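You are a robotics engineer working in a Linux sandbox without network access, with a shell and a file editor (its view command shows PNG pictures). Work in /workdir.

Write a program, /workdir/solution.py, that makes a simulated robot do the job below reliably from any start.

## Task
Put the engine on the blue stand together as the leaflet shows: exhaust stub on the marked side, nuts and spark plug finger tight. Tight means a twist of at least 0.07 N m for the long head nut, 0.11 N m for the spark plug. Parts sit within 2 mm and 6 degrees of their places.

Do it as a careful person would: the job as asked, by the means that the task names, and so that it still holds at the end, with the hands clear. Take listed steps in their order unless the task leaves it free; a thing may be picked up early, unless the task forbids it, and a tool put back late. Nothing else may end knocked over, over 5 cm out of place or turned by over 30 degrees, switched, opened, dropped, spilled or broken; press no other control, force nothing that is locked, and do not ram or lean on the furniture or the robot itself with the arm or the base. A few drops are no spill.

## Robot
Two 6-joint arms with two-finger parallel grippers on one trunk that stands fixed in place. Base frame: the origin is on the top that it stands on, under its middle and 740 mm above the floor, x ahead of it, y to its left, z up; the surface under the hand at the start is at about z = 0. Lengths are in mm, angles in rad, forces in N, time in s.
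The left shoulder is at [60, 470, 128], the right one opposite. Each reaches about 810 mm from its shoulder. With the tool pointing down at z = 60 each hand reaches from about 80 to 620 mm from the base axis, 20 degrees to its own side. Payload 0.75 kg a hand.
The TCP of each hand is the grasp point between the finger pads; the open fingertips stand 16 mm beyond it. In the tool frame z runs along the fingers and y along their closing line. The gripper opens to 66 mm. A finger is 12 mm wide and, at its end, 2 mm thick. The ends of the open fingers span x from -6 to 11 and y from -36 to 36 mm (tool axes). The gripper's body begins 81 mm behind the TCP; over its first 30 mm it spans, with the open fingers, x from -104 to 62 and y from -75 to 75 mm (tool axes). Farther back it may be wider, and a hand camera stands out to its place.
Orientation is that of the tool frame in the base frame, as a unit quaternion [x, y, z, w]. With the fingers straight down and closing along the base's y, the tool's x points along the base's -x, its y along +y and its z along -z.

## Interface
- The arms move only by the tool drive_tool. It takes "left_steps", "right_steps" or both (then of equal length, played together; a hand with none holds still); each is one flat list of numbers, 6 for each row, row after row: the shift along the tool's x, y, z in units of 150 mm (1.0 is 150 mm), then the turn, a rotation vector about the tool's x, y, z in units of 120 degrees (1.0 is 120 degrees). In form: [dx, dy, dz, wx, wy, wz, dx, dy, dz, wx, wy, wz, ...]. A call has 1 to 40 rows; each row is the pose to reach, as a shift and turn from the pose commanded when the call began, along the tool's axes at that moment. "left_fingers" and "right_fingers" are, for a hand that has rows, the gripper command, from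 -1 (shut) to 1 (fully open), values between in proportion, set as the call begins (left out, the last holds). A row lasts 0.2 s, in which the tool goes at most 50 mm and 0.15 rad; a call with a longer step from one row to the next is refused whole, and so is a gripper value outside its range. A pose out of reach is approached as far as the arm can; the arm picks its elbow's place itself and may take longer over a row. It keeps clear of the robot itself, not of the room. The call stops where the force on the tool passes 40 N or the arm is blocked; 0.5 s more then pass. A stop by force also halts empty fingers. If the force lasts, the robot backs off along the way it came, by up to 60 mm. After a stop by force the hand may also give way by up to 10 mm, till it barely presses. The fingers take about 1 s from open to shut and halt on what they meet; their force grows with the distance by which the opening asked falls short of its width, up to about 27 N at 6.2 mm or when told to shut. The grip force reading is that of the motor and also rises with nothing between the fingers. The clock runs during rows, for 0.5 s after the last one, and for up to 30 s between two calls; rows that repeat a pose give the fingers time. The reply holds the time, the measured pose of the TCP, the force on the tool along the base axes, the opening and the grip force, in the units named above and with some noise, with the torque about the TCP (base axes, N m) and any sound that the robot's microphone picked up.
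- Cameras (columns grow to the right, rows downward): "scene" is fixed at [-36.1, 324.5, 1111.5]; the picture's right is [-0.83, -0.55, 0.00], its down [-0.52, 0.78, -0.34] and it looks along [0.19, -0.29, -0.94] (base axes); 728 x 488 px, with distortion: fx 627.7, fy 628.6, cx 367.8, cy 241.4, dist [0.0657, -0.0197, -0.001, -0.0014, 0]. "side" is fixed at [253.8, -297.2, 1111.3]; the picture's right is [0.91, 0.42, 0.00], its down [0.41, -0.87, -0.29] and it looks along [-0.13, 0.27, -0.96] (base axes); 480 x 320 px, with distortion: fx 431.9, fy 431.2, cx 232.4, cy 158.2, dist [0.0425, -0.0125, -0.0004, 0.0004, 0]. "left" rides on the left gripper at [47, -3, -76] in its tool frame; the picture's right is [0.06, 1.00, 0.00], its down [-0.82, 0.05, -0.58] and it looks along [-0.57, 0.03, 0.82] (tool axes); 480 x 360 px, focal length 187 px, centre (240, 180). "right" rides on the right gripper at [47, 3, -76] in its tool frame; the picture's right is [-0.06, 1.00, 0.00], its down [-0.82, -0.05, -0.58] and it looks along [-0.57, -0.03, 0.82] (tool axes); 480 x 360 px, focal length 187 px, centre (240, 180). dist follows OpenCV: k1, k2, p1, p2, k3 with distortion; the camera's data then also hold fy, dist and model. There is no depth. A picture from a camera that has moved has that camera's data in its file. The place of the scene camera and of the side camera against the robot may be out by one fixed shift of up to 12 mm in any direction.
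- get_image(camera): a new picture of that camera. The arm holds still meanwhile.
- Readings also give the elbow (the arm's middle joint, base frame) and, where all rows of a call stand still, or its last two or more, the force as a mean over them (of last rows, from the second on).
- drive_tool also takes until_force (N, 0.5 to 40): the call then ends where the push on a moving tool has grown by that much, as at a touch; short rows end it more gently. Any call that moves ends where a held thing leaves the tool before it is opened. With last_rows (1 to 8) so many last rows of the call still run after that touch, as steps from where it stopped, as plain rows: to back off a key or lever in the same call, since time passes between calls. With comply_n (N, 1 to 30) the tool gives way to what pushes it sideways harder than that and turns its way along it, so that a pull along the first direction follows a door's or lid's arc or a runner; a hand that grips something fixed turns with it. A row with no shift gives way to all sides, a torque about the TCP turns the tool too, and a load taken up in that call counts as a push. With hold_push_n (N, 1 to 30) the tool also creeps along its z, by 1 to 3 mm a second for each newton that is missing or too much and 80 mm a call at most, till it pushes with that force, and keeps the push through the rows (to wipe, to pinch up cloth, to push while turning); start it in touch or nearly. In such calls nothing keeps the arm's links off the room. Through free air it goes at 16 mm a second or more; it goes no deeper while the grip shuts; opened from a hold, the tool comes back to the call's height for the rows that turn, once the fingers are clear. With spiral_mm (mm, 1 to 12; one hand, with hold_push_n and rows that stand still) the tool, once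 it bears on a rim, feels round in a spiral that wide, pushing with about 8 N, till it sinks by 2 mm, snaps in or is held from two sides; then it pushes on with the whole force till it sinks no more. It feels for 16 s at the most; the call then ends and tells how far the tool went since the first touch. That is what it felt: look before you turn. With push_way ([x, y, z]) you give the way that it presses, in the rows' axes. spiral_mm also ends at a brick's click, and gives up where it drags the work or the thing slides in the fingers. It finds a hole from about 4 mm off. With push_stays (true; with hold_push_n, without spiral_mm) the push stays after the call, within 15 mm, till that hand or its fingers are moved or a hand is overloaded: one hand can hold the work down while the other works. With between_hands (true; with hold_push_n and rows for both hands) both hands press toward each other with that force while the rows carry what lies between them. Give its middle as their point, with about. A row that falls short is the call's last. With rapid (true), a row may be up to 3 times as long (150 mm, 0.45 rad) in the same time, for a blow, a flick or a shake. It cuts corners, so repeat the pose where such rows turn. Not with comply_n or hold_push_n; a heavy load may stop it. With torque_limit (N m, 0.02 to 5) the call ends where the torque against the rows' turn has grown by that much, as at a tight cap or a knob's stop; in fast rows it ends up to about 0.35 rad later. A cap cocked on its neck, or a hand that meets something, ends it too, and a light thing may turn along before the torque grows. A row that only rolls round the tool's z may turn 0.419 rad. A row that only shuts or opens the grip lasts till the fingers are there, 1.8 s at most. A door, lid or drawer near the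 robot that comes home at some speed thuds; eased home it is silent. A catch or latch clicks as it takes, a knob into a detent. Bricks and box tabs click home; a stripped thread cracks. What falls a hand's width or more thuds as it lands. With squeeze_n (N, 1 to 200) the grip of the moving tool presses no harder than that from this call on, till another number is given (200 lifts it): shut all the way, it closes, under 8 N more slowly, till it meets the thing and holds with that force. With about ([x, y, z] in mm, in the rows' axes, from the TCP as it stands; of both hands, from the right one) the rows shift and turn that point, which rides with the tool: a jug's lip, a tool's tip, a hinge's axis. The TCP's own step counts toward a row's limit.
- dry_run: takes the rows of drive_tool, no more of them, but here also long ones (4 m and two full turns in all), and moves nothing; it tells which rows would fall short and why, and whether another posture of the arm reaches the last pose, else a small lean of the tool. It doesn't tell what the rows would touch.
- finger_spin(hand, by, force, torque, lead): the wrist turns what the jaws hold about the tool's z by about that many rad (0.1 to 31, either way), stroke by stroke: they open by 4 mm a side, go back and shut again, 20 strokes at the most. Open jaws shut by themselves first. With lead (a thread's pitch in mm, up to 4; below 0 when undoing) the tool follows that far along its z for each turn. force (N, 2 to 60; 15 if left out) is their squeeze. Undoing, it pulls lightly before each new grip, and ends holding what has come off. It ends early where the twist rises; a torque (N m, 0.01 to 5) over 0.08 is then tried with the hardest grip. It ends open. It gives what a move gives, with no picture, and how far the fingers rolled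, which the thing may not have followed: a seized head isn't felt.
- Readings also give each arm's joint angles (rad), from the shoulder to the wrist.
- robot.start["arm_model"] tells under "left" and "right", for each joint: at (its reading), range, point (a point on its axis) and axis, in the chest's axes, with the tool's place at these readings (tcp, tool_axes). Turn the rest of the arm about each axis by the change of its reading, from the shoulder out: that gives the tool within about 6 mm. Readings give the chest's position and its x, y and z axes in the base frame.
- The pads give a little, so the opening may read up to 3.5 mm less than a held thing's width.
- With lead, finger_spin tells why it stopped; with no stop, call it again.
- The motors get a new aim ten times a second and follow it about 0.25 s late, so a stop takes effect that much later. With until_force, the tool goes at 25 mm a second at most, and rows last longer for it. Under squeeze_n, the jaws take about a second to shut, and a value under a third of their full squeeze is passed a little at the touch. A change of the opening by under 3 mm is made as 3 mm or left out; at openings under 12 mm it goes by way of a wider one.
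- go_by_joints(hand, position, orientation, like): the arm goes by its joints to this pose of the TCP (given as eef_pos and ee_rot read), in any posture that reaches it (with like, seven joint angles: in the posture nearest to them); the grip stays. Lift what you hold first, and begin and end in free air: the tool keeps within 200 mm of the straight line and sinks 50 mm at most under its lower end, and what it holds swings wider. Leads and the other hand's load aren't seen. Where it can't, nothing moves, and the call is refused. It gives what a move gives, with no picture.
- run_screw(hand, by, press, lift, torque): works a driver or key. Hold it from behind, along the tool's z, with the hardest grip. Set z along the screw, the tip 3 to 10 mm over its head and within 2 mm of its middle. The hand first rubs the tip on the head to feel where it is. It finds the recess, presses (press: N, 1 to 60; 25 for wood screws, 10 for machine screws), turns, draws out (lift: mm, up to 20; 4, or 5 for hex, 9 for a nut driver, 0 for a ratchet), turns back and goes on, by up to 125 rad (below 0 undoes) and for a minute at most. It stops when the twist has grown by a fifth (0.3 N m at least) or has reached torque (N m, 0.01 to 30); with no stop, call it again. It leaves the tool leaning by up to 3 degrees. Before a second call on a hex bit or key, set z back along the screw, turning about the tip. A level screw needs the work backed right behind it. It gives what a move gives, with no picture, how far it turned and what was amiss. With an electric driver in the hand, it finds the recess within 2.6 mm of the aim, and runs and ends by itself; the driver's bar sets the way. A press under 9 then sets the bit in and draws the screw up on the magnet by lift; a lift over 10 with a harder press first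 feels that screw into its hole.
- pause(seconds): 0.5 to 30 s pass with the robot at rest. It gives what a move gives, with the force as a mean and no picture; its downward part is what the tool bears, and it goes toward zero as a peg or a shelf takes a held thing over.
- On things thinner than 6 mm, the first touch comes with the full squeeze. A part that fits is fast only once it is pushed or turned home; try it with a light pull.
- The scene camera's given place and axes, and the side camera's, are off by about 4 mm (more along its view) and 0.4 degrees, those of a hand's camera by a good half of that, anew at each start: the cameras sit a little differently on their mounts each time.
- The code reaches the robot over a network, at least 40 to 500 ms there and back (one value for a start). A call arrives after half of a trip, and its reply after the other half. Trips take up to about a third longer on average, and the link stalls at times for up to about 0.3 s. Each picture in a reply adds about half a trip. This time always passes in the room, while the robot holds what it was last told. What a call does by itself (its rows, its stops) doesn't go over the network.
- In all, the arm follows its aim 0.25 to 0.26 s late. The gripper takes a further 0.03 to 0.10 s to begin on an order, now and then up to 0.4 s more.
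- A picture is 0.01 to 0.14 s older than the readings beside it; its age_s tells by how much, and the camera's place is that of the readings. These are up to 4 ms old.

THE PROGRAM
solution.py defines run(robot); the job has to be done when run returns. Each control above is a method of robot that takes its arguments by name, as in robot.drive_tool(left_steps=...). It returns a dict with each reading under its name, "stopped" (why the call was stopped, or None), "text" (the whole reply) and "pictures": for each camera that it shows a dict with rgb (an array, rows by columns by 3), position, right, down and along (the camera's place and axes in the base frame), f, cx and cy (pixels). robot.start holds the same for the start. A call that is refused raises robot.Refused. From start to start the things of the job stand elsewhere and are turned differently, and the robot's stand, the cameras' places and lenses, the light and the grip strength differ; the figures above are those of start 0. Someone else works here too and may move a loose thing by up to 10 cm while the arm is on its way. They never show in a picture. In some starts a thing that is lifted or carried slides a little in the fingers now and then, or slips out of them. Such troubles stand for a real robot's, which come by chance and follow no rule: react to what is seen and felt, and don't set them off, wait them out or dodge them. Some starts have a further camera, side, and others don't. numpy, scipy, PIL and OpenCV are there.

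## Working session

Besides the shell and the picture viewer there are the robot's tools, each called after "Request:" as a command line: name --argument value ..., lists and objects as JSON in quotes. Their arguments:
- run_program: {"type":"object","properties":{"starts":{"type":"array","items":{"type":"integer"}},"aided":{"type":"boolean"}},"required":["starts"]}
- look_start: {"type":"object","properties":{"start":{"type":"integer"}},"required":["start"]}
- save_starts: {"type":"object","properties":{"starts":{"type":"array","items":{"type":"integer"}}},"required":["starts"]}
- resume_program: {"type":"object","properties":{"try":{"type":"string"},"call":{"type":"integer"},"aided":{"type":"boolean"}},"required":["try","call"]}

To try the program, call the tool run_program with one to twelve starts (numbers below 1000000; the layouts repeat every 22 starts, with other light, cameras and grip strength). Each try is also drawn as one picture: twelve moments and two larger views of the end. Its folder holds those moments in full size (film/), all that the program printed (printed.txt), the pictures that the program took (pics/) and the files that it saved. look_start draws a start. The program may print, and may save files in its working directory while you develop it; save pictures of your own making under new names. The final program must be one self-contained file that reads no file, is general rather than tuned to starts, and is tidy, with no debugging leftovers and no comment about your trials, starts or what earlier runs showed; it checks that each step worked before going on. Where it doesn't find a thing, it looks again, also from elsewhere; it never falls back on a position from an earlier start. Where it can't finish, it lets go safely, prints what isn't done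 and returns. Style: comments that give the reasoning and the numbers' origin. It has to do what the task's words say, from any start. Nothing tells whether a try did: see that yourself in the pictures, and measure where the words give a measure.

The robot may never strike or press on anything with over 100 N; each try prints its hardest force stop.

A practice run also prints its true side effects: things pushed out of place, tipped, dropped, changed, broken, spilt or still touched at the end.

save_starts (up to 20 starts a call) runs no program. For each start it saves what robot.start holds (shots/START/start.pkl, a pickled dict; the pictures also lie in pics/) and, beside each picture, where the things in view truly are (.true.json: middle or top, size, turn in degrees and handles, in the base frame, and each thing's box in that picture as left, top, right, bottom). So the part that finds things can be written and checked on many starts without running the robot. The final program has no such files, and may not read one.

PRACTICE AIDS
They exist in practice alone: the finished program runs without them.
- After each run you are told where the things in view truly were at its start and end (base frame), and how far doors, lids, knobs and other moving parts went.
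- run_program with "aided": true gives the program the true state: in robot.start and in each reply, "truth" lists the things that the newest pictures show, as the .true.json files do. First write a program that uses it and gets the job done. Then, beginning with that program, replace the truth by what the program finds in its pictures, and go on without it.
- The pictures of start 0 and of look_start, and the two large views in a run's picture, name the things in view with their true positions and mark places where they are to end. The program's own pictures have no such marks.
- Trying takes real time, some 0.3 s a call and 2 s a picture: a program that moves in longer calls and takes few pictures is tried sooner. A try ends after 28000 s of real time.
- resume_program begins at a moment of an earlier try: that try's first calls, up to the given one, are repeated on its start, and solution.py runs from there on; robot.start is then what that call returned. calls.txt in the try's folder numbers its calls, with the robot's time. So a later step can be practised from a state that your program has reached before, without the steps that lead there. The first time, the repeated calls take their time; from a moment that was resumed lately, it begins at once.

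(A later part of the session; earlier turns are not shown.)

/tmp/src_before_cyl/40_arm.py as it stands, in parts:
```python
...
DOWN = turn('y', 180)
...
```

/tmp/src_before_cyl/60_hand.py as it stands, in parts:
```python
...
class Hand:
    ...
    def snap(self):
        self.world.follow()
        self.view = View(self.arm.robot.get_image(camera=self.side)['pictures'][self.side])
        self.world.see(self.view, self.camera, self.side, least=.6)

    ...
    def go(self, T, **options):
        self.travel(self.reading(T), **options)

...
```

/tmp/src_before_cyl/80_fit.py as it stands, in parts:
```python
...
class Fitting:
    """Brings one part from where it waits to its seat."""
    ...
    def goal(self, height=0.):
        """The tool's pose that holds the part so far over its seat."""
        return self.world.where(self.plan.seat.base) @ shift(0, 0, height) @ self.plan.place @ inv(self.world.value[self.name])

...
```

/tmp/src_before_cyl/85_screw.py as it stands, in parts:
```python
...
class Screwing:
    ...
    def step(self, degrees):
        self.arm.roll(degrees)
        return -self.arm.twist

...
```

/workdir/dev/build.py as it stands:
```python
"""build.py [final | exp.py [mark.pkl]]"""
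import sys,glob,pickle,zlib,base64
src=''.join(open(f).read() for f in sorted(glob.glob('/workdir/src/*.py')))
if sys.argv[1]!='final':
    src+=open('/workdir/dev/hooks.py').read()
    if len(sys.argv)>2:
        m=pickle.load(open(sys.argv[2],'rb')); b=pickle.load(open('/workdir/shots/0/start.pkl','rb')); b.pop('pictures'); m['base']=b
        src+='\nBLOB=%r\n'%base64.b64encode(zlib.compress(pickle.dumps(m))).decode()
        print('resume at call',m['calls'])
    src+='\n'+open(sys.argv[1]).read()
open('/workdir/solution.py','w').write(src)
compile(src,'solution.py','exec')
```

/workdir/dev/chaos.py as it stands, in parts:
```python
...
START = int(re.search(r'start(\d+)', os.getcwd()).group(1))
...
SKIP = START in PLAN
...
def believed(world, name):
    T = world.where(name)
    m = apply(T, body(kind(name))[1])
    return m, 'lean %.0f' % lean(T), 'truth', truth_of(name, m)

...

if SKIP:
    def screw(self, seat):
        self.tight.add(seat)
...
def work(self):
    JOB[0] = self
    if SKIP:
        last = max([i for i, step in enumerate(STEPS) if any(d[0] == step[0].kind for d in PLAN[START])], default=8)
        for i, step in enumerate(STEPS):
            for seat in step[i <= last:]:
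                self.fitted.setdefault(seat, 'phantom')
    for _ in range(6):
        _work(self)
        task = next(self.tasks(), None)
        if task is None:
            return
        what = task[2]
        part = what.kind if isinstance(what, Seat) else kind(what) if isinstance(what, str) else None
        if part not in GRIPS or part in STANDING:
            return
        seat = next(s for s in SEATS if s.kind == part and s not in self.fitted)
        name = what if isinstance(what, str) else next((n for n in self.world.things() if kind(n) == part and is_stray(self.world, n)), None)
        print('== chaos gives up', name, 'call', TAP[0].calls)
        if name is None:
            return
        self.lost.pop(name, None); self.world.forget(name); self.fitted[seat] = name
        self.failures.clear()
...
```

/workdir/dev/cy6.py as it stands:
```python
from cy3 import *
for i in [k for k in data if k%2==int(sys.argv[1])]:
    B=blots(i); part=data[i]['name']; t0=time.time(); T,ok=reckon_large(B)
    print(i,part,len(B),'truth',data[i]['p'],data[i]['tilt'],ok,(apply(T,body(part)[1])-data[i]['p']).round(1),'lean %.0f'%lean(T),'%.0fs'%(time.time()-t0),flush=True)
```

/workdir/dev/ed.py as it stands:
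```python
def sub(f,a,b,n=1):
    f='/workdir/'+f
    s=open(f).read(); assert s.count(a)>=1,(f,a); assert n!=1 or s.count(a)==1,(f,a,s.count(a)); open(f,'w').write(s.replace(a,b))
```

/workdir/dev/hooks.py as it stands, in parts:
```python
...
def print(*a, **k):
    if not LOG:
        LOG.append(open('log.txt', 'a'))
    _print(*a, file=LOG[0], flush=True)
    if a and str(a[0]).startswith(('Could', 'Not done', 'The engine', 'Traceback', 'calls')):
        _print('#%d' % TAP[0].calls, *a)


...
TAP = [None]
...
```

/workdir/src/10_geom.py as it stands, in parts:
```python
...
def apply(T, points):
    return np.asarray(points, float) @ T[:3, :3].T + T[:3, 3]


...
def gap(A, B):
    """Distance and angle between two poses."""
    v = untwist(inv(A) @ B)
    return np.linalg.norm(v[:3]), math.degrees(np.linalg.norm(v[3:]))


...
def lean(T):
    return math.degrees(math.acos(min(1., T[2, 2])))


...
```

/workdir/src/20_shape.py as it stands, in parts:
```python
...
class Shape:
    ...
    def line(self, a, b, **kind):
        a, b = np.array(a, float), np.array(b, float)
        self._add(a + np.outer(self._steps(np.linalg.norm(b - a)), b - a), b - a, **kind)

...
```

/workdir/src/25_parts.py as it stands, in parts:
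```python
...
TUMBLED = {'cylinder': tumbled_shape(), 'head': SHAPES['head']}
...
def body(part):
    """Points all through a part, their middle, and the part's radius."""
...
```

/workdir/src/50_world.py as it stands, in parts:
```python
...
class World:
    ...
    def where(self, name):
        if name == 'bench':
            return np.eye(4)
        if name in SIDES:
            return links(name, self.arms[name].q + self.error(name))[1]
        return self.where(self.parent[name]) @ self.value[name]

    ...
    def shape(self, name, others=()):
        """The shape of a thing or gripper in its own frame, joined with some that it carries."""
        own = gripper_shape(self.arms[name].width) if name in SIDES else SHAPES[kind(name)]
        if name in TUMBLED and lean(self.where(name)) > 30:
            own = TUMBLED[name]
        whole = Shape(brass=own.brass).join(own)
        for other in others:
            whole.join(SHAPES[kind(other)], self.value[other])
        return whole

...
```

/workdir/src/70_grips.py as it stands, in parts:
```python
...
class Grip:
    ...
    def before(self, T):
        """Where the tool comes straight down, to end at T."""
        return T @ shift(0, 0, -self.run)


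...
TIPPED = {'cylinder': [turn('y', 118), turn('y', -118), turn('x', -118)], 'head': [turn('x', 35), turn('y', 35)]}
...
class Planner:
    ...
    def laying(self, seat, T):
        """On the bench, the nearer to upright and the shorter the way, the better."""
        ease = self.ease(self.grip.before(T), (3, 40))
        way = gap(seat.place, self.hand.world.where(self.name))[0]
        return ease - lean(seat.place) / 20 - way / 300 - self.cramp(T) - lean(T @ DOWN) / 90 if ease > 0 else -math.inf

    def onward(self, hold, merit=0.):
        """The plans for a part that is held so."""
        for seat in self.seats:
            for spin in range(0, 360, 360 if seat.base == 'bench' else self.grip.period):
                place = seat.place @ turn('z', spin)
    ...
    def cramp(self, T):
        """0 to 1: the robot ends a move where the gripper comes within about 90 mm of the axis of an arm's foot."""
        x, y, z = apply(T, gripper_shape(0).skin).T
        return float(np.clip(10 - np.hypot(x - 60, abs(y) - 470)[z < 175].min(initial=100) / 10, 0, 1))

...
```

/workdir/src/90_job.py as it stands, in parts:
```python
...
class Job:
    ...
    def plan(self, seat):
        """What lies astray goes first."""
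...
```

```bash
cd /workdir; cat > /tmp/e.py <<'EOF'
from ed import sub
sub('src/70_grips.py','''        """On the bench, the nearer to upright and the shorter the way, the better."""
        ease = self.ease(self.grip.before(T), (3, 40))
        way = gap(seat.place, self.hand.world.where(self.name))[0]
        return ease - lean(seat.place) / 20 - way / 300 - self.cramp(T) - lean(T @ DOWN) / 90 if ease > 0 else -math.inf
''','''        """On the bench, the nearer to upright and the shorter the way, the better."""
        ease = self.ease(self.grip.before(T), (3, 40))
        if ease <= 0:
            return -math.inf
        way = gap(seat.place, self.hand.world.where(self.name))[0]
        # A heavy part swings about the closing line unless its middle hangs under that line.
        lever = abs(np.cross(T[:3, 1], apply(seat.place, body(seat.kind)[1]) - apply(T, self.grip.pad))[2]) * self.grip.heavy
        return ease - lean(seat.place) / 20 - way / 300 - lever / 12 - self.cramp(T) - lean(T @ DOWN) / 90
''')
sub('dev/chaos.py','''if SKIP:
    def screw''','''_lay = Fitting.lay_down
def lay_down(self):
    self.hand.snap()
    print('== risen', self.name, self.arm.width, *believed(self.world, self.name), 'call', TAP[0].calls)
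    self.hand.go(self.goal(self.plan.seat.hover))
    self.hand.snap()
    print('== hovering', self.name, self.arm.width, *believed(self.world, self.name), 'call', TAP[0].calls)
    _lay(self)
Fitting.lay_down = lay_down

if SKIP:
    def screw''')
sub('dev/chaos.py','''            for seat in step[i <= last:]:''','''            for seat in step[i <= last and any(d[0] == step[0].kind for d in PLAN[START]):]:''')
EOF
PYTHONPATH=dev python3 /tmp/e.py
cat > dev/chaos1.py <<'EOF'
PLAN = {
 200: [('cylinder', .3)],
 201: [('cylinder', .5)],
 202: [('cylinder', .6)],
 203: [('cylinder', .7)],
 205: [('cylinder', .8)],
 207: [('cylinder', .4)],
 209: [('cylinder', .55)],
 212: [('cylinder', .65)],
 213: [('cylinder', .45)],
 216: [('cylinder', .35)],
 217: [('cylinder', .75)],
 218: [('cylinder', .6)],
}
EOF
cat dev/off3.py; cat dev/full.py; cat dev/hooks.py | head -120
```

```text
# blind dry run of an experiment build: off3.py START
import os,sys
os.makedirs('/tmp/off_start%s'%sys.argv[1],exist_ok=True); os.chdir('/tmp/off_start%s'%sys.argv[1]); open('log.txt','w')
sys.path.insert(0,'/workdir/dev')
src=open('/workdir/dev/off2.py').read().split("os.makedirs")[0]
sys.argv=sys.argv[:2]; exec(src)
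def inspect(self,name,spot):
    W=self.world
    if not W.known(name): W.put(name,'bench',upright(*spot),spread(1,1))
    elif lean(W.where(name))<10 and kind(name) not in STANDING: W.put(name,'bench',upright(*W.where(name)[:2,3],0,heading(W.where(name))),spread(1,1))
    return True
g['Scout'].inspect=inspect
g['run'](Fake(int(sys.argv[1])%22))
_run = run
_stock = Job.take_stock
def take_stock(self, trouble):
    print('== trouble', repr(trouble), 'call', TAP[0].calls, ''.join(traceback.format_tb(trouble.__traceback__)[-3:]))
    for c in ['scene'] + [s for s, h in self.hands.items() if h.away()]:
        TAP[0].get_image(camera=c)
    return _stock(self, trouble)
Job.take_stock = take_stock
if 'BLOB' in globals():
    _Job = Job
    def main(robot):
        global Job
        job = resumed(robot, BLOB)
        job.scout.survey = lambda: None
        Job = lambda robot: job
        _run(robot)
    run = wrapped(main)
else:
    run = wrapped(_run)


# ---- development hooks
import pickle, resource, os, time, traceback, zlib
np.set_printoptions(suppress=True, linewidth=220, precision=2)
T0 = time.time()
CAP = 5400
_print = print
LOG = []
def print(*a, **k):
    if not LOG:
        LOG.append(open('log.txt', 'a'))
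    _print(*a, file=LOG[0], flush=True)
    if a and str(a[0]).startswith(('Could', 'Not done', 'The engine', 'Traceback', 'calls')):
        _print('#%d' % TAP[0].calls, *a)


class Tap:
    def __init__(s, robot, calls=0):
        s._r, s.start, s.Refused, s.calls, s.t, s.log = robot, robot.start, robot.Refused, calls, 0, []

    def __getattr__(s, name):
        f = getattr(s._r, name)
        def g(**kw):
            if time.time() - T0 > CAP:
                raise KeyboardInterrupt
            r = f(**kw)
            s.calls += 1
            s.t = r.get('time_s', s.t)
            s.log.append((s.calls, name, kw, {k: v for k, v in r.items() if k != 'pictures'}))
            if r.get('stopped') or any(w in r['text'] for w in ('sound', 'reach', 'hear', 'thud', 'click', 'crack')):
                print('   #%d %s:' % (s.calls, name), {k: v for k, v in kw.items() if 'steps' not in k}, r.get('stopped'), '|', ' '.join(l for l in r['text'].split('\n') if not l.startswith(('left_', 'right_', 'chest', 'stopped', 'time_s')) and 'joints allow' not in l)[:400])
            return r
        return g


def state(job_or_world):
    w = getattr(job_or_world, 'world', job_or_world)
    return dict(parent=dict(w.parent), value={k: v.copy() for k, v in w.value.items()}, slot=dict(w.slot), cov=w.cov.copy(), last_q=dict(w.last_q),
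                arms={s: {k: (v.copy() if hasattr(v, 'copy') else v) for k, v in vars(a).items() if k not in ('robot', 'reply')} for s, a in w.arms.items()})


def restore(w, st):
    for k in ('parent', 'value', 'slot', 'cov', 'last_q'):
        setattr(w, k, st[k])
    for s, a in w.arms.items():
        old = dict(st['arms'][s])
        if old['doubt'].shape != (18, 18):
            old = {k: old[k] for k in ('q', 'aim', 'way', 'width', 'sag', 'friction')}
        vars(a).update(old)


TAP = [None]
LOOKS = []
def flush_looks():
    with open('looks.pkl', 'ab') as f:
        while LOOKS:
            f.write(pickle.dumps(LOOKS.pop(0)))

_see = World.see
def see(self, view, camera, name, others=(), **kw):
    before = inv(self.where(camera)) @ self.where(name)
    if not LOOKS or getattr(view, 'rec', None) is not LOOKS[-1]:
        flush_looks()
        st = state(self); st['cov'] = st['cov'].astype(np.float32)
        view.call = getattr(view, 'call', TAP[0].calls)
        view.rec = dict(call=view.call, sum=int(view.rgb.sum()), camera=camera, before=st, focal=view.focal, centre=view.centre, dist=view.dist, seen=[])
        LOOKS.append(view.rec)
    share = _see(self, view, camera, name, others, **kw)
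    after = inv(self.where(camera)) @ self.where(name)
    view.rec['seen'].append((name, list(others), share))
    view.rec['after'] = {k: v.copy() for k, v in self.value.items()}, dict(self.parent)
    if name not in SIDES or share < .6:
        d = untwist(inv(before) @ after) / spread(1, 1)
        print('   #%d see %s %s%s %.2f moved %s' % (TAP[0].calls, camera[0], name, '+' * bool(others), share, d))
    return share
World.see = see

_drive = Arm.drive
def drive(self, rows, *a, **kw):
    q0 = self.q
    r = _drive(self, rows, *a, **kw)
    A, B, C = (links(self.side, q)[1] for q in (q0, rows[-1], self.q))
    print('   #%d t%.0f %s n%d by %s miss %s dq %s F %s' % (TAP[0].calls, TAP[0].t, self.side[0], len(rows), B[:3, 3] - A[:3, 3], C[:3, 3] - B[:3, 3], self.q - rows[-1], self.force))
    return r
Arm.drive = drive

_fingers = Arm.fingers
def fingers(self, width, *a, **kw):
    A = links(self.side, self.q)[1]
    r = _fingers(self, width, *a, **kw)
    print('   #%d t%.0f %s fingers %.1f -> %.1f force %.1f moved %s' % (TAP[0].calls, TAP[0].t, self.side[0], width, self.width, self.reply[self.side + '_grasp_force'], links(self.side, self.q)[1][:3, 3] - A[:3, 3]))
    return r
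Arm.fingers = fingers


SEATS = [seat for step in STEPS for seat in step]


def mark(job, label):
    print('== mark', label, 'call', TAP[0].calls, 't', TAP[0].t, 'real %.0f cpu %.0f' % (time.time() - T0, time.process_time()), time.strftime('%H:%M:%S'), flush=True)
    own = dict(calibrated=job.calibrated, fitted={SEATS.index(s): n for s, n in job.fitted.items()}, tight=[SEATS.index(s) for s in job.tight], shares=job.scout.shares, fixed=job.scout.fixed,
               lost=job.lost, old={n: dataclasses.astuple(h) for n, h in job.homes.items()})
    st = state(job); st['cov'] = st['cov'].astype(np.float64)
    pickle.dump(dict(state=st, calls=TAP[0].calls, own=own, homes={s: h.home for s, h in job.hands.items()},
                     pictures={s: TAP[0].start['pictures'][s] for s in SIDES}), open('mark_%04d.pkl' % TAP[0].calls, 'wb'))
    pickle.dump(TAP[0].log, open('calls.pkl', 'wb'))


def resumed(robot, blob):
    import base64
    m = pickle.loads(zlib.decompress(base64.b64decode(blob)))
    TAP[0].calls = m['calls']
    robot.start = dict(m['base'], pictures=m['pictures'])
    job = Job(robot)
    restore(job.world, m['state'])
    own = m['own']
    job.calibrated, job.fitted, job.tight = own['calibrated'], {SEATS[k]: n for k, n in own['fitted'].items()}, {SEATS[k] for k in own['tight']}
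    job.scout.shares, job.scout.fixed = own['shares'], own['fixed']
    w = job.world
```

```bash
cd /workdir
cat dev/full.py dev/chaos1.py dev/chaos.py > /tmp/exp.py; python3 dev/build.py /tmp/exp.py; export OMP_NUM_THREADS=1; timeout 400 python3 dev/off3.py 205 2>&1 | tail -5; grep "^==\|^plan" /tmp/off_start205/log.txt | cut -c1-160 | head -30
```

```text
  File "<string>", line 1029, in shape
  File "<string>", line 1006, in where
KeyError: 'cylinder'

#0 calls 0 robot s 0 real s 28 cpu 28 rss 225
```

```bash
cd /workdir; sed -i 's/if name in TUMBLED and lean(self.where(name)) > 30:/if name in TUMBLED and self.known(name) and lean(self.where(name)) > 30:/' src/50_world.py; python3 dev/build.py /tmp/exp.py; export OMP_NUM_THREADS=1; timeout 500 python3 dev/off3.py 205 2>&1 | tail -5 | cut -c1-200; grep "^==\|^plan" /tmp/off_start205/log.txt | cut -c1-160 | head -20
```

```text
#62 Could not put on a cylinder: no hand reaches both the cylinder and its place.
#68 Could not put on a cylinder: no hand reaches both the cylinder and its place.
#74 Could not put on a cylinder: no hand reaches both the cylinder and its place.
#80 Not done: put on a cylinder; tighten a nut; tighten a nut; tighten a nut; tighten a nut; tighten a plug.
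#80 calls 80 robot s 0.0 real s 55 cpu 55 rss 350
== mark calibrate left call 0 t 0 real 42 cpu 42 21:30:31
== mark calibrate right call 6 t 0.0 real 42 cpu 42 21:30:31
== mark fit cylinder 3 call 16 t 0.0 real 42 cpu 43 21:30:31
plan cylinder left crankcase [ 0.    0.   -9.75] lean 0 drop 0.0 merit 3.37 slant 20 20 (0, 33, 78)
== taken cylinder pinch 25.0 [227.5  210.2   38.91] lean 0 truth None call 28
== chaos drop cylinder ('cylinder', 0.8) [221.92  64.8  242.85]
== risen cylinder 25.0 [216.94  64.22 281.85] lean 0 truth None call 34
== hovering cylinder 25.0 [227.36 211.28  67.14] lean 0 truth None call 36
== trouble Lost('the cylinder is not where it was') call 41   File "<string>", line 2475, in fit
== mark find cylinder call 44 t 0.0 real 47 cpu 47 21:30:36
== found cylinder bench [ -9.14 134.34  39.  ] lean 0 truth None call 47
== mark fit cylinder 3 call 47 t 0.0 real 53 cpu 53 21:30:42
== trouble Trouble('no hand reaches both the cylinder and its place') call 50   File "<string>", line 2561, in work
== mark fit cylinder 3 call 54 t 0.0 real 53 cpu 54 21:30:42
== trouble Trouble('no hand reaches both the cylinder and its place') call 56   File "<string>", line 2561, in work
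== mark fit cylinder 3 call 60 t 0.0 real 54 cpu 54 21:30:42
== trouble Trouble('no hand reaches both the cylinder and its place') call 62   File "<string>", line 2561, in work
== mark fit cylinder 3 call 66 t 0.0 real 54 cpu 54 21:30:43
== trouble Trouble('no hand reaches both the cylinder and its place') call 68   File "<string>", line 2561, in work
== mark fit cylinder 3 call 72 t 0.0 real 54 cpu 54 21:30:43
```

Request:
run_program --starts '[200,201,202,203,205,207,209,212,213,216,217,218]' --aided true

```text
start 200: the program ran to its end; ended at 279 s after 105 calls; force stops 0; side effects: none; picture: runs/035_start200/film.png
truly, at the start (base frame, mm): base gasket middle [44.0, 230.0, 22.0], turned -85.0 degrees; cylinder middle [194.0, 194.0, 39.0], turned -65.0 degrees; head gasket middle [52.0, 127.0, 22.0], turned -85.0 degrees; cylinder head middle [226.0, 323.0, 11.0], turned -124.0 degrees; head washer middle [134.0, -185.0, 22.0], turned -114.0 degrees; head washer middle [114.0, -231.0, 22.0], turned -114.0 degrees; long head nut middle [199.0, -159.0, 22.0], turned -114.0 degrees; long head nut middle [179.0, -205.0, 22.0], turned -114.0 degrees; long head nut middle [159.0, -251.0, 22.0], turned -114.0 degrees; long head nut middle [139.0, -296.0, 22.0], turned -114.0 degrees; spark plug middle [54.0, -243.0, 52.0], turned -114.0 degrees; engine leaflet middle [439.0, 254.0, 133.0], turned -91.0 degrees
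truly, at the end (base frame, mm): dowel sleeve middle [88.0, -165.0, 20.0], turned -114.0 degrees; base gasket middle [44.0, 230.0, 22.0], turned -85.0 degrees; cylinder middle [195.0, 20.0, 147.0], turned -90.0 degrees; head gasket middle [52.0, 127.0, 22.0], turned -85.0 degrees; cylinder head middle [226.0, 327.0, 11.0], turned -121.0 degrees; head washer middle [134.0, -185.0, 22.0], turned -114.0 degrees; head washer middle [114.0, -231.0, 22.0], turned -114.0 degrees; long head nut middle [199.0, -159.0, 22.0], turned -114.0 degrees; long head nut middle [179.0, -205.0, 22.0], turned -114.0 degrees; long head nut middle [159.0, -251.0, 22.0], turned -114.0 degrees; long head nut middle [139.0, -296.0, 22.0], turned -114.0 degrees; spark plug middle [54.0, -243.0, 52.0], turned -114.0 degrees; engine leaflet middle [439.0, 254.0, 133.0], turned -91.0 degrees
#36 Could not put on a cylinder: the cylinder is not where it was.
#60 Could not put on a cylinder: the cylinder is not where it was.
#105 The engine is together.
#105 calls 105 robot s 279.4 real s 819 cpu 130 rss 338

start 201: the program ran to its end; ended at 677 s after 208 calls; force stops 0; side effects: none; picture: runs/035_start201/film.png
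truly, at the start (base frame, mm): base gasket middle [53.0, 213.0, 22.0], turned -93.0 degrees; cylinder middle [189.0, 221.0, 39.0], turned -91.0 degrees; head gasket middle [47.0, 110.0, 22.0], turned -93.0 degrees; cylinder head middle [179.0, 323.0, 11.0], turned -109.0 degrees; head washer middle [125.0, -238.0, 22.0], turned -53.0 degrees; long head nut middle [135.0, -168.0, 22.0], turned -53.0 degrees; long head nut middle [165.0, -208.0, 22.0], turned -53.0 degrees; long head nut middle [195.0, -248.0, 22.0], turned -53.0 degrees; long head nut middle [224.0, -288.0, 22.0], turned -53.0 degrees; spark plug middle [135.0, -336.0, 52.0], turned -53.0 degrees; engine leaflet middle [424.0, 320.0, 133.0], turned -73.0 degrees; engine parts board middle [144.0, -255.0, 14.0], turned -53.0 degrees
truly, at the end (base frame, mm): base gasket middle [53.0, 212.0, 22.0], turned -93.0 degrees; cylinder middle [195.0, 20.0, 147.0], turned -90.0 degrees; head gasket middle [47.0, 109.0, 22.0], turned -93.0 degrees; cylinder head middle [181.0, 326.0, 11.0], turned -108.0 degrees; head washer middle [125.0, -238.0, 22.0], turned -53.0 degrees; long head nut middle [135.0, -168.0, 22.0], turned -53.0 degrees; long head nut middle [165.0, -208.0, 22.0], turned -53.0 degrees; long head nut middle [195.0, -248.0, 22.0], turned -53.0 degrees; long head nut middle [224.0, -288.0, 22.0], turned -53.0 degrees; spark plug middle [135.0, -336.0, 52.0], turned -53.0 degrees; engine leaflet middle [424.0, 320.0, 133.0], turned -73.0 degrees; engine parts board middle [144.0, -255.0, 14.0], turned -53.0 degrees
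#34 Could not put on a cylinder: the cylinder is not where it was.
#87 Could not put on a cylinder: the cylinder is not where it was.
#103 Could not put on a cylinder: the head is not where it was.
#208 The engine is together.
#208 calls 208 robot s 677.4 real s 1617 cpu 339 rss 349

start 202: the program ran to its end; ended at 855 s after 311 calls; force stops 0; side effects: none; picture: runs/035_start202/film.png
truly, at the start (base frame, mm): base gasket middle [69.0, 314.0, 22.0], turned -96.0 degrees; cylinder middle [201.0, 227.0, 39.0], turned -68.0 degrees; head gasket middle [59.0, 211.0, 22.0], turned -96.0 degrees; cylinder head middle [239.0, 383.0, 11.0], turned -115.0 degrees; head washer middle [44.0, -163.0, 22.0], turned -68.0 degrees; head washer middle [63.0, -210.0, 22.0], turned -68.0 degrees; head washer middle [81.0, -256.0, 22.0], turned -68.0 degrees; head washer middle [100.0, -303.0, 22.0], turned -68.0 degrees; long head nut middle [91.0, -145.0, 22.0], turned -68.0 degrees; long head nut middle [109.0, -192.0, 22.0], turned -68.0 degrees; long head nut middle [128.0, -238.0, 22.0], turned -68.0 degrees; long head nut middle [146.0, -285.0, 22.0], turned -68.0 degrees; spark plug middle [48.0, -307.0, 52.0], turned -68.0 degrees; engine leaflet middle [467.0, 301.0, 133.0], turned -103.0 degrees; gasket rest middle [64.0, 262.0, 11.0], turned -96.0 degrees
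truly, at the end (base frame, mm): dowel sleeve middle [-2.0, -182.0, 20.0], turned -68.0 degrees; dowel sleeve middle [16.0, -228.0, 20.0], turned -68.0 degrees; base gasket middle [69.0, 314.0, 22.0], turned -96.0 degrees; cylinder middle [331.0, -269.0, 39.0], turned 31.0 degrees; head gasket middle [59.0, 211.0, 22.0], turned -96.0 degrees; cylinder head middle [235.0, 386.0, 11.0], turned -114.0 degrees; head washer middle [44.0, -163.0, 22.0], turned -68.0 degrees; head washer middle [63.0, -210.0, 22.0], turned -68.0 degrees; head washer middle [81.0, -256.0, 22.0], turned -68.0 degrees; head washer middle [100.0, -303.0, 22.0], turned -68.0 degrees; long head nut middle [91.0, -145.0, 22.0], turned -68.0 degrees; long head nut middle [109.0, -192.0, 22.0], turned -68.0 degrees; long head nut middle [128.0, -238.0, 22.0], turned -68.0 degrees; long head nut middle [146.0, -285.0, 22.0], turned -68.0 degrees; spark plug middle [48.0, -307.0, 52.0], turned -68.0 degrees; engine leaflet middle [468.0, 300.0, 133.0], turned -103.0 degrees
#34 Could not put on a cylinder: the cylinder is not where it was.
#142 Could not put on a cylinder: the cylinder is not where it was.
#171 Could not put on a cylinder: the cylinder is not where it was.
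#216 Could not put on a cylinder: the cylinder is not where it was.
#262 Could not put on a cylinder: the cylinder is not where it was.
#307 Could not put on a cylinder: the cylinder is not where it was.
#311 Not done: find the cylinder; put on a cylinder; tighten a nut; tighten a nut; tighten a nut; tighten a nut; tighten a plug.
#311 calls 311 robot s 855.2 real s 1853 cpu 382 rss 343

start 203: the program ran to its end; ended at 450 s after 220 calls; force stops 0; side effects: none; picture: runs/035_start203/film.png
truly, at the start (base frame, mm): dowel sleeve middle [128.0, -98.0, 20.0], turned -97.0 degrees; dowel sleeve middle [121.0, -148.0, 20.0], turned -97.0 degrees; base gasket middle [85.0, 282.0, 22.0], turned -103.0 degrees; cylinder middle [216.0, 233.0, 39.0], turned -61.0 degrees; head gasket middle [62.0, 181.0, 22.0], turned -103.0 degrees; cylinder head middle [258.0, 378.0, 11.0], turned -94.0 degrees; head washer middle [178.0, -105.0, 22.0], turned -97.0 degrees; head washer middle [171.0, -154.0, 22.0], turned -97.0 degrees; head washer middle [165.0, -204.0, 22.0], turned -97.0 degrees; head washer middle [158.0, -253.0, 22.0], turned -97.0 degrees; long head nut middle [227.0, -111.0, 22.0], turned -97.0 degrees; long head nut middle [221.0, -161.0, 22.0], turned -97.0 degrees; long head nut middle [214.0, -210.0, 22.0], turned -97.0 degrees; long head nut middle [208.0, -260.0, 22.0], turned -97.0 degrees; spark plug middle [110.0, -232.0, 52.0], turned -97.0 degrees; engine parts board middle [173.0, -180.0, 14.0], turned -97.0 degrees
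truly, at the end (base frame, mm): dowel sleeve middle [128.0, -98.0, 20.0], turned -97.0 degrees; dowel sleeve middle [121.0, -148.0, 20.0], turned -97.0 degrees; base gasket middle [78.0, 279.0, 22.0], turned -100.0 degrees; cylinder middle [162.0, 335.0, 43.0], turned 46.0 degrees; head gasket middle [61.0, 181.0, 22.0], turned -103.0 degrees; cylinder head middle [259.0, 379.0, 11.0], turned -95.0 degrees; head washer middle [178.0, -105.0, 22.0], turned -97.0 degrees; head washer middle [171.0, -154.0, 22.0], turned -97.0 degrees; head washer middle [165.0, -204.0, 22.0], turned -97.0 degrees; head washer middle [158.0, -253.0, 22.0], turned -97.0 degrees; long head nut middle [227.0, -111.0, 22.0], turned -97.0 degrees; long head nut middle [221.0, -161.0, 22.0], turned -97.0 degrees; long head nut middle [214.0, -210.0, 22.0], turned -97.0 degrees; long head nut middle [208.0, -260.0, 22.0], turned -97.0 degrees; spark plug middle [110.0, -232.0, 52.0], turned -97.0 degrees; engine parts board middle [173.0, -180.0, 14.0], turned -97.0 degrees
#34 Could not put on a cylinder: the cylinder is not where it was.
#76 Could not put on a cylinder: the fingers did not get round the cylinder.
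#111 Could not put on a cylinder: the fingers did not get round the cylinder.
#145 Could not put on a cylinder: the fingers did not get round the cylinder.
#180 Could not put on a cylinder: the fingers did not get round the cylinder.
#215 Could not put on a cylinder: the fingers did not get round the cylinder.
#220 Not done: put on a cylinder; tighten a nut; tighten a nut; tighten a nut; tighten a nut; tighten a plug.
#220 calls 220 robot s 449.8 real s 1313 cpu 231 rss 292

start 205: the program ran to its end; ended at 567 s after 236 calls; force stops 0; side effects: none; picture: runs/035_start205/film.png
truly, at the start (base frame, mm): dowel sleeve middle [71.0, -165.0, 20.0], turned -84.0 degrees; dowel sleeve middle [76.0, -215.0, 20.0], turned -84.0 degrees; base gasket middle [85.0, 249.0, 22.0], turned -89.0 degrees; cylinder middle [229.0, 220.0, 39.0], turned -58.0 degrees; head gasket middle [86.0, 145.0, 22.0], turned -89.0 degrees; cylinder head middle [244.0, 354.0, 11.0], turned -82.0 degrees; head washer middle [120.0, -160.0, 22.0], turned -84.0 degrees; head washer middle [125.0, -210.0, 22.0], turned -84.0 degrees; head washer middle [130.0, -260.0, 22.0], turned -84.0 degrees; head washer middle [135.0, -309.0, 22.0], turned -84.0 degrees; long head nut middle [170.0, -155.0, 22.0], turned -84.0 degrees; long head nut middle [175.0, -205.0, 22.0], turned -84.0 degrees; long head nut middle [180.0, -255.0, 22.0], turned -84.0 degrees; long head nut middle [185.0, -304.0, 22.0], turned -84.0 degrees; spark plug middle [84.0, -299.0, 52.0], turned -84.0 degrees; engine leaflet middle [437.0, 243.0, 133.0], turned -86.0 degrees
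truly, at the end (base frame, mm): dowel sleeve middle [71.0, -165.0, 20.0], turned -84.0 degrees; dowel sleeve middle [76.0, -215.0, 20.0], turned -84.0 degrees; base gasket middle [85.0, 249.0, 22.0], turned -89.0 degrees; cylinder middle [350.0, 196.0, 35.0], turned -49.0 degrees; head gasket middle [86.0, 145.0, 22.0], turned -89.0 degrees; cylinder head middle [244.0, 354.0, 11.0], turned -82.0 degrees; head washer middle [120.0, -160.0, 22.0], turned -84.0 degrees; head washer middle [125.0, -210.0, 22.0], turned -84.0 degrees; head washer middle [130.0, -260.0, 22.0], turned -84.0 degrees; head washer middle [135.0, -309.0, 22.0], turned -84.0 degrees; long head nut middle [170.0, -155.0, 22.0], turned -84.0 degrees; long head nut middle [175.0, -205.0, 22.0], turned -84.0 degrees; long head nut middle [180.0, -255.0, 22.0], turned -84.0 degrees; long head nut middle [185.0, -304.0, 22.0], turned -84.0 degrees; spark plug middle [84.0, -299.0, 52.0], turned -84.0 degrees; engine parts board middle [133.0, -234.0, 14.0], turned -84.0 degrees
#37 Could not put on a cylinder: the cylinder is not where it was.
#94 Could not put on a cylinder: the fingers did not get round the cylinder.
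#128 Could not put on a cylinder: the fingers did not get round the cylinder.
#162 Could not put on a cylinder: the fingers did not get round the cylinder.
#196 Could not put on a cylinder: the fingers did not get round the cylinder.
#230 Could not put on a cylinder: the fingers did not get round the cylinder.
#236 Not done: put on a cylinder; tighten a nut; tighten a nut; tighten a nut; tighten a nut; tighten a plug.
#236 calls 236 robot s 567.0 real s 1446 cpu 258 rss 280

start 207: the program ran to its end; ended at 354 s after 112 calls; force stops 1, the hardest at 43 N; side effects: none; picture: runs/035_start207/film.png
truly, at the start (base frame, mm): dowel sleeve middle [87.0, -145.0, 20.0], turned -105.0 degrees; dowel sleeve middle [75.0, -193.0, 20.0], turned -105.0 degrees; base gasket middle [91.0, 254.0, 22.0], turned -105.0 degrees; cylinder middle [270.0, 212.0, 39.0], turned -68.0 degrees; head gasket middle [64.0, 154.0, 22.0], turned -105.0 degrees; cylinder head middle [217.0, 349.0, 11.0], turned -67.0 degrees; head washer middle [136.0, -158.0, 22.0], turned -105.0 degrees; head washer middle [123.0, -206.0, 22.0], turned -105.0 degrees; head washer middle [110.0, -254.0, 22.0], turned -105.0 degrees; head washer middle [98.0, -303.0, 22.0], turned -105.0 degrees; long head nut middle [184.0, -170.0, 22.0], turned -105.0 degrees; long head nut middle [171.0, -219.0, 22.0], turned -105.0 degrees; long head nut middle [159.0, -267.0, 22.0], turned -105.0 degrees; long head nut middle [146.0, -315.0, 22.0], turned -105.0 degrees; spark plug middle [53.0, -276.0, 52.0], turned -105.0 degrees; engine leaflet middle [451.0, 291.0, 133.0], turned -89.0 degrees
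truly, at the end (base frame, mm): dowel sleeve middle [87.0, -145.0, 20.0], turned -105.0 degrees; dowel sleeve middle [75.0, -193.0, 20.0], turned -105.0 degrees; base gasket middle [84.0, 254.0, 22.0], turned -99.0 degrees; cylinder middle [178.0, 171.0, 35.0], turned -84.0 degrees; head gasket middle [62.0, 154.0, 22.0], turned -104.0 degrees; cylinder head middle [219.0, 357.0, 11.0], turned -69.0 degrees; head washer middle [136.0, -158.0, 22.0], turned -105.0 degrees; head washer middle [123.0, -206.0, 22.0], turned -105.0 degrees; head washer middle [110.0, -254.0, 22.0], turned -105.0 degrees; head washer middle [98.0, -303.0, 22.0], turned -105.0 degrees; long head nut middle [184.0, -170.0, 22.0], turned -105.0 degrees; long head nut middle [171.0, -219.0, 22.0], turned -105.0 degrees; long head nut middle [159.0, -267.0, 22.0], turned -105.0 degrees; long head nut middle [146.0, -315.0, 22.0], turned -105.0 degrees; spark plug middle [53.0, -276.0, 52.0], turned -105.0 degrees; engine leaflet middle [451.0, 291.0, 133.0], turned -89.0 degrees
#34 Could not put on a cylinder: the cylinder is not where it was.
#55 Could not put on a cylinder: the fingers shut to 33.9 mm, which is not the cylinder.
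#68 Could not put on a cylinder: the fingers shut to 34.6 mm, which is not the cylinder.
#79 Could not put on a cylinder: the hand was stopped on its way to the cylinder.
#96 Could not put on a cylinder: the left arm was stopped: stopped in row 3 (left hand): the held thing left the tool; the commanded pose is now the measured one.
#108 Could not put on a cylinder: no hand reaches both the cylinder and its place.
#112 Not done: put on a cylinder; tighten a nut; tighten a nut; tighten a nut; tighten a nut; tighten a plug.
#112 calls 112 robot s 354.4 real s 1166 cpu 204 rss 323

start 209: the program ran to its end; ended at 750 s after 284 calls; force stops 0; side effects: none; picture: runs/035_start209/film.png
truly, at the start (base frame, mm): dowel sleeve middle [138.0, -102.0, 20.0], turned -107.0 degrees; dowel sleeve middle [123.0, -149.0, 20.0], turned -107.0 degrees; base gasket middle [99.0, 290.0, 22.0], turned -112.0 degrees; cylinder middle [276.0, 260.0, 39.0], turned -88.0 degrees; head gasket middle [61.0, 194.0, 22.0], turned -112.0 degrees; cylinder head middle [221.0, 404.0, 11.0], turned -88.0 degrees; head washer middle [185.0, -117.0, 22.0], turned -107.0 degrees; head washer middle [170.0, -164.0, 22.0], turned -107.0 degrees; head washer middle [155.0, -212.0, 22.0], turned -107.0 degrees; head washer middle [140.0, -260.0, 22.0], turned -107.0 degrees; long head nut middle [233.0, -132.0, 22.0], turned -107.0 degrees; long head nut middle [218.0, -179.0, 22.0], turned -107.0 degrees; long head nut middle [203.0, -227.0, 22.0], turned -107.0 degrees; long head nut middle [188.0, -275.0, 22.0], turned -107.0 degrees; spark plug middle [97.0, -230.0, 52.0], turned -107.0 degrees; engine leaflet middle [478.0, 299.0, 133.0], turned -94.0 degrees
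truly, at the end (base frame, mm): dowel sleeve middle [138.0, -102.0, 20.0], turned -107.0 degrees; dowel sleeve middle [123.0, -149.0, 20.0], turned -107.0 degrees; base gasket middle [99.0, 290.0, 22.0], turned -112.0 degrees; cylinder middle [187.0, 259.0, 35.0], turned -34.0 degrees; head gasket middle [61.0, 194.0, 22.0], turned -112.0 degrees; cylinder head middle [221.0, 404.0, 11.0], turned -88.0 degrees; head washer middle [185.0, -117.0, 22.0], turned -107.0 degrees; head washer middle [170.0, -164.0, 22.0], turned -107.0 degrees; head washer middle [155.0, -212.0, 22.0], turned -107.0 degrees; head washer middle [140.0, -260.0, 22.0], turned -107.0 degrees; long head nut middle [233.0, -132.0, 22.0], turned -107.0 degrees; long head nut middle [218.0, -179.0, 22.0], turned -107.0 degrees; long head nut middle [203.0, -227.0, 22.0], turned -107.0 degrees; long head nut middle [188.0, -275.0, 22.0], turned -107.0 degrees; spark plug middle [97.0, -230.0, 52.0], turned -107.0 degrees; engine leaflet middle [507.0, 300.0, 133.0], turned -94.0 degrees
#40 Could not put on a cylinder: the cylinder is not where it was.
#139 Could not put on a cylinder: the fingers did not get round the cylinder.
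#174 Could not put on a cylinder: the fingers did not get round the cylinder.
#209 Could not put on a cylinder: the fingers did not get round the cylinder.
#244 Could not put on a cylinder: the fingers did not get round the cylinder.
#279 Could not put on a cylinder: the fingers did not get round the cylinder.
#284 Not done: put on a cylinder; tighten a nut; tighten a nut; tighten a nut; tighten a nut; tighten a plug.
#284 calls 284 robot s 749.8 real s 1725 cpu 351 rss 304

start 212: the program ran to its end; ended at 204 s after 69 calls; force stops 0; side effects: none; picture: runs/035_start212/film.png
truly, at the start (base frame, mm): dowel sleeve middle [136.0, -136.0, 20.0], turned -124.0 degrees; dowel sleeve middle [108.0, -178.0, 20.0], turned -124.0 degrees; base gasket middle [67.0, 250.0, 22.0], turned -110.0 degrees; cylinder middle [204.0, 133.0, 39.0], turned -114.0 degrees; head gasket middle [31.0, 152.0, 22.0], turned -110.0 degrees; cylinder head middle [188.0, 256.0, 11.0], turned -89.0 degrees; head washer middle [178.0, -164.0, 22.0], turned -124.0 degrees; head washer middle [150.0, -206.0, 22.0], turned -124.0 degrees; head washer middle [122.0, -247.0, 22.0], turned -124.0 degrees; head washer middle [94.0, -289.0, 22.0], turned -124.0 degrees; long head nut middle [219.0, -192.0, 22.0], turned -124.0 degrees; long head nut middle [191.0, -233.0, 22.0], turned -124.0 degrees; long head nut middle [163.0, -275.0, 22.0], turned -124.0 degrees; long head nut middle [136.0, -316.0, 22.0], turned -124.0 degrees; spark plug middle [61.0, -248.0, 52.0], turned -124.0 degrees; engine parts board middle [140.0, -229.0, 14.0], turned -124.0 degrees
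truly, at the end (base frame, mm): dowel sleeve middle [136.0, -136.0, 20.0], turned -124.0 degrees; dowel sleeve middle [108.0, -178.0, 20.0], turned -124.0 degrees; base gasket middle [67.0, 250.0, 22.0], turned -110.0 degrees; cylinder middle [385.0, 208.0, 35.0], turned 108.0 degrees; head gasket middle [31.0, 152.0, 22.0], turned -110.0 degrees; cylinder head middle [188.0, 256.0, 11.0], turned -89.0 degrees; head washer middle [178.0, -164.0, 22.0], turned -124.0 degrees; head washer middle [150.0, -206.0, 22.0], turned -124.0 degrees; head washer middle [122.0, -247.0, 22.0], turned -124.0 degrees; head washer middle [94.0, -289.0, 22.0], turned -124.0 degrees; long head nut middle [219.0, -192.0, 22.0], turned -124.0 degrees; long head nut middle [191.0, -233.0, 22.0], turned -124.0 degrees; long head nut middle [163.0, -275.0, 22.0], turned -124.0 degrees; long head nut middle [136.0, -316.0, 22.0], turned -124.0 degrees; spark plug middle [61.0, -248.0, 52.0], turned -124.0 degrees; engine parts board middle [140.0, -229.0, 14.0], turned -124.0 degrees
#39 Could not put on a cylinder: the cylinder is not where it was.
#51 Could not put on a cylinder: no hand reaches both the cylinder and its place.
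#55 Could not put on a cylinder: no hand reaches both the cylinder and its place.
#58 Could not put on a cylinder: no hand reaches both the cylinder and its place.
#61 Could not put on a cylinder: no hand reaches both the cylinder and its place.
#64 Could not put on a cylinder: no hand reaches both the cylinder and its place.
#69 Not done: put on a cylinder; tighten a nut; tighten a nut; tighten a nut; tighten a nut; tighten a plug.
#69 calls 69 robot s 204.0 real s 723 cpu 111 rss 276

start 213: the program ran to its end; ended at 588 s after 196 calls; force stops 0; side effects: none; picture: runs/035_start213/film.png
truly, at the start (base frame, mm): base gasket middle [38.0, 302.0, 22.0], turned -104.0 degrees; cylinder middle [196.0, 232.0, 39.0], turned -67.0 degrees; head gasket middle [12.0, 201.0, 22.0], turned -104.0 degrees; cylinder head middle [269.0, 340.0, 11.0], turned -94.0 degrees; head washer middle [197.0, -158.0, 22.0], turned -83.0 degrees; head washer middle [203.0, -207.0, 22.0], turned -83.0 degrees; head washer middle [209.0, -257.0, 22.0], turned -83.0 degrees; head washer middle [214.0, -307.0, 22.0], turned -83.0 degrees; long head nut middle [247.0, -152.0, 22.0], turned -83.0 degrees; long head nut middle [253.0, -201.0, 22.0], turned -83.0 degrees; long head nut middle [258.0, -251.0, 22.0], turned -83.0 degrees; long head nut middle [264.0, -301.0, 22.0], turned -83.0 degrees; spark plug middle [163.0, -297.0, 52.0], turned -83.0 degrees; engine leaflet middle [471.0, 314.0, 133.0], turned -84.0 degrees; engine parts board middle [211.0, -231.0, 14.0], turned -83.0 degrees
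truly, at the end (base frame, mm): dowel sleeve middle [148.0, -163.0, 20.0], turned -83.0 degrees; base gasket middle [38.0, 302.0, 22.0], turned -104.0 degrees; cylinder middle [195.0, 20.0, 147.0], turned -90.0 degrees; head gasket middle [12.0, 201.0, 22.0], turned -104.0 degrees; cylinder head middle [269.0, 340.0, 11.0], turned -94.0 degrees; head washer middle [197.0, -158.0, 22.0], turned -83.0 degrees; head washer middle [203.0, -207.0, 22.0], turned -83.0 degrees; head washer middle [209.0, -257.0, 22.0], turned -83.0 degrees; head washer middle [214.0, -307.0, 22.0], turned -83.0 degrees; long head nut middle [247.0, -152.0, 22.0], turned -83.0 degrees; long head nut middle [253.0, -201.0, 22.0], turned -83.0 degrees; long head nut middle [258.0, -251.0, 22.0], turned -83.0 degrees; long head nut middle [264.0, -301.0, 22.0], turned -83.0 degrees; spark plug middle [163.0, -297.0, 52.0], turned -83.0 degrees; engine leaflet middle [471.0, 314.0, 133.0], turned -84.0 degrees; engine parts board middle [211.0, -231.0, 14.0], turned -83.0 degrees
#34 Could not put on a cylinder: the cylinder is not where it was.
#127 Could not put on a cylinder: the cylinder is not where it was.
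#196 The engine is together.
#196 calls 196 robot s 588.4 real s 1442 cpu 260 rss 339

start 216: the program ran to its end; ended at 341 s after 125 calls; force stops 1, the hardest at 40 N; side effects: none; picture: runs/035_start216/film.png
truly, at the start (base frame, mm): dowel sleeve middle [207.0, -320.0, 20.0], turned -81.0 degrees; dowel sleeve middle [215.0, -370.0, 20.0], turned -81.0 degrees; base gasket middle [74.0, 254.0, 22.0], turned -101.0 degrees; cylinder middle [204.0, 148.0, 39.0], turned -88.0 degrees; head gasket middle [55.0, 151.0, 22.0], turned -101.0 degrees; cylinder head middle [274.0, 255.0, 11.0], turned -70.0 degrees; head washer middle [256.0, -312.0, 22.0], turned -81.0 degrees; head washer middle [264.0, -361.0, 22.0], turned -81.0 degrees; head washer middle [272.0, -411.0, 22.0], turned -81.0 degrees; head washer middle [280.0, -460.0, 22.0], turned -81.0 degrees; long head nut middle [305.0, -304.0, 22.0], turned -81.0 degrees; long head nut middle [313.0, -353.0, 22.0], turned -81.0 degrees; long head nut middle [322.0, -403.0, 22.0], turned -81.0 degrees; long head nut middle [330.0, -452.0, 22.0], turned -81.0 degrees; spark plug middle [229.0, -453.0, 52.0], turned -81.0 degrees; engine parts board middle [273.0, -385.0, 14.0], turned -81.0 degrees
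truly, at the end (base frame, mm): dowel sleeve middle [207.0, -320.0, 20.0], turned -81.0 degrees; dowel sleeve middle [215.0, -370.0, 20.0], turned -81.0 degrees; base gasket middle [74.0, 254.0, 22.0], turned -101.0 degrees; cylinder middle [195.0, -80.0, 147.0], turned -90.0 degrees; head gasket middle [55.0, 151.0, 22.0], turned -101.0 degrees; cylinder head middle [276.0, 259.0, 11.0], turned -73.0 degrees; head washer middle [256.0, -312.0, 22.0], turned -81.0 degrees; head washer middle [264.0, -361.0, 22.0], turned -81.0 degrees; head washer middle [272.0, -411.0, 22.0], turned -81.0 degrees; head washer middle [280.0, -460.0, 22.0], turned -81.0 degrees; long head nut middle [305.0, -304.0, 22.0], turned -81.0 degrees; long head nut middle [313.0, -353.0, 22.0], turned -81.0 degrees; long head nut middle [322.0, -403.0, 22.0], turned -81.0 degrees; long head nut middle [330.0, -452.0, 22.0], turned -81.0 degrees; spark plug middle [229.0, -453.0, 52.0], turned -81.0 degrees; engine parts board middle [273.0, -385.0, 14.0], turned -81.0 degrees
#48 Could not put on a cylinder: the cylinder is not where it was.
#125 The engine is together.
#125 calls 125 robot s 341.2 real s 1004 cpu 149 rss 320

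start 217: the program ran to its end; ended at 741 s after 253 calls; force stops 2, the hardest at 54 N; side effects: none; picture: runs/035_start217/film.png
truly, at the start (base frame, mm): base gasket middle [17.0, 272.0, 22.0], turned -98.0 degrees; cylinder middle [165.0, 184.0, 39.0], turned -82.0 degrees; head gasket middle [2.0, 169.0, 22.0], turned -98.0 degrees; cylinder head middle [201.0, 296.0, 11.0], turned -95.0 degrees; head washer middle [75.0, -153.0, 22.0], turned -123.0 degrees; head washer middle [48.0, -195.0, 22.0], turned -123.0 degrees; head washer middle [21.0, -237.0, 22.0], turned -123.0 degrees; head washer middle [-6.0, -279.0, 22.0], turned -123.0 degrees; long head nut middle [118.0, -180.0, 22.0], turned -123.0 degrees; long head nut middle [91.0, -222.0, 22.0], turned -123.0 degrees; long head nut middle [64.0, -264.0, 22.0], turned -123.0 degrees; long head nut middle [37.0, -306.0, 22.0], turned -123.0 degrees; spark plug middle [-39.0, -240.0, 52.0], turned -123.0 degrees; engine leaflet middle [399.0, 309.0, 133.0], turned -82.0 degrees; engine parts board middle [39.0, -219.0, 14.0], turned -123.0 degrees
truly, at the end (base frame, mm): base gasket middle [17.0, 272.0, 22.0], turned -98.0 degrees; cylinder middle [461.0, 4.0, 35.0], turned 64.0 degrees; head gasket middle [2.0, 169.0, 22.0], turned -98.0 degrees; cylinder head middle [201.0, 296.0, 11.0], turned -95.0 degrees; head washer middle [75.0, -153.0, 22.0], turned -123.0 degrees; head washer middle [48.0, -195.0, 22.0], turned -123.0 degrees; head washer middle [21.0, -237.0, 22.0], turned -123.0 degrees; head washer middle [-6.0, -279.0, 22.0], turned -123.0 degrees; long head nut middle [118.0, -180.0, 22.0], turned -123.0 degrees; long head nut middle [91.0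, -222.0, 22.0], turned -123.0 degrees; long head nut middle [64.0, -264.0, 22.0], turned -123.0 degrees; long head nut middle [37.0, -306.0, 22.0], turned -123.0 degrees; spark plug middle [-39.0, -240.0, 52.0], turned -123.0 degrees; engine leaflet middle [399.0, 309.0, 133.0], turned -82.0 degrees; engine parts board middle [39.0, -219.0, 14.0], turned -123.0 degrees
#37 Could not put on a cylinder: the cylinder is not where it was.
#70 Could not put on a cylinder: the cylinder is not where it was.
#177 Could not put on a cylinder: the left arm was stopped: stopped in row 5 (left hand): the held thing left the tool; the commanded pose is now the measured one.
#218 Could not put on a cylinder: no free way for the right arm.
#237 Could not put on a cylinder: the cylinder is not where it was.
#252 Could not put on a cylinder: the cylinder is not where it was.
#253 Not done: find the cylinder; put on a cylinder; tighten a nut; tighten a nut; tighten a nut; tighten a nut; tighten a plug.
#253 calls 253 robot s 739.6 real s 1622 cpu 326 rss 367

start 218: the program ran to its end; ended at 895 s after 280 calls; force stops 0; side effects: none; picture: runs/035_start218/film.png
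truly, at the start (base frame, mm): dowel sleeve middle [105.0, -183.0, 20.0], turned -55.0 degrees; dowel sleeve middle [134.0, -224.0, 20.0], turned -55.0 degrees; base gasket middle [67.0, 271.0, 22.0], turned -105.0 degrees; cylinder middle [190.0, 260.0, 39.0], turned -92.0 degrees; head gasket middle [40.0, 171.0, 22.0], turned -105.0 degrees; cylinder head middle [217.0, 395.0, 11.0], turned -104.0 degrees; head washer middle [147.0, -155.0, 22.0], turned -55.0 degrees; head washer middle [175.0, -196.0, 22.0], turned -55.0 degrees; head washer middle [203.0, -237.0, 22.0], turned -55.0 degrees; head washer middle [232.0, -278.0, 22.0], turned -55.0 degrees; long head nut middle [188.0, -126.0, 22.0], turned -55.0 degrees; long head nut middle [216.0, -167.0, 22.0], turned -55.0 degrees; long head nut middle [245.0, -209.0, 22.0], turned -55.0 degrees; long head nut middle [273.0, -250.0, 22.0], turned -55.0 degrees; spark plug middle [182.0, -294.0, 52.0], turned -55.0 degrees; engine leaflet middle [420.0, 313.0, 133.0], turned -95.0 degrees
truly, at the end (base frame, mm): dowel sleeve middle [105.0, -183.0, 20.0], turned -55.0 degrees; dowel sleeve middle [134.0, -224.0, 20.0], turned -55.0 degrees; base gasket middle [67.0, 271.0, 22.0], turned -105.0 degrees; cylinder middle [195.0, 20.0, 147.0], turned -90.0 degrees; head gasket middle [40.0, 171.0, 22.0], turned -105.0 degrees; cylinder head middle [212.0, 407.0, 11.0], turned -103.0 degrees; head washer middle [147.0, -155.0, 22.0], turned -55.0 degrees; head washer middle [175.0, -196.0, 22.0], turned -55.0 degrees; head washer middle [203.0, -237.0, 22.0], turned -55.0 degrees; head washer middle [232.0, -278.0, 22.0], turned -55.0 degrees; long head nut middle [188.0, -126.0, 22.0], turned -55.0 degrees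; long head nut middle [216.0, -167.0, 22.0], turned -55.0 degrees; long head nut middle [245.0, -209.0, 22.0], turned -55.0 degrees; long head nut middle [273.0, -250.0, 22.0], turned -55.0 degrees; spark plug middle [182.0, -294.0, 52.0], turned -55.0 degrees; engine leaflet middle [420.0, 313.0, 133.0], turned -95.0 degrees
#34 Could not put on a cylinder: the cylinder is not where it was.
#58 Could not put on a cylinder: no free way for the left arm.
#180 Could not put on a cylinder: the head is not where it was.
#208 Could not put on a cylinder: the cylinder is not where it was.
#280 The engine is together.
#280 calls 280 robot s 894.6 real s 1991 cpu 466 rss 321
```

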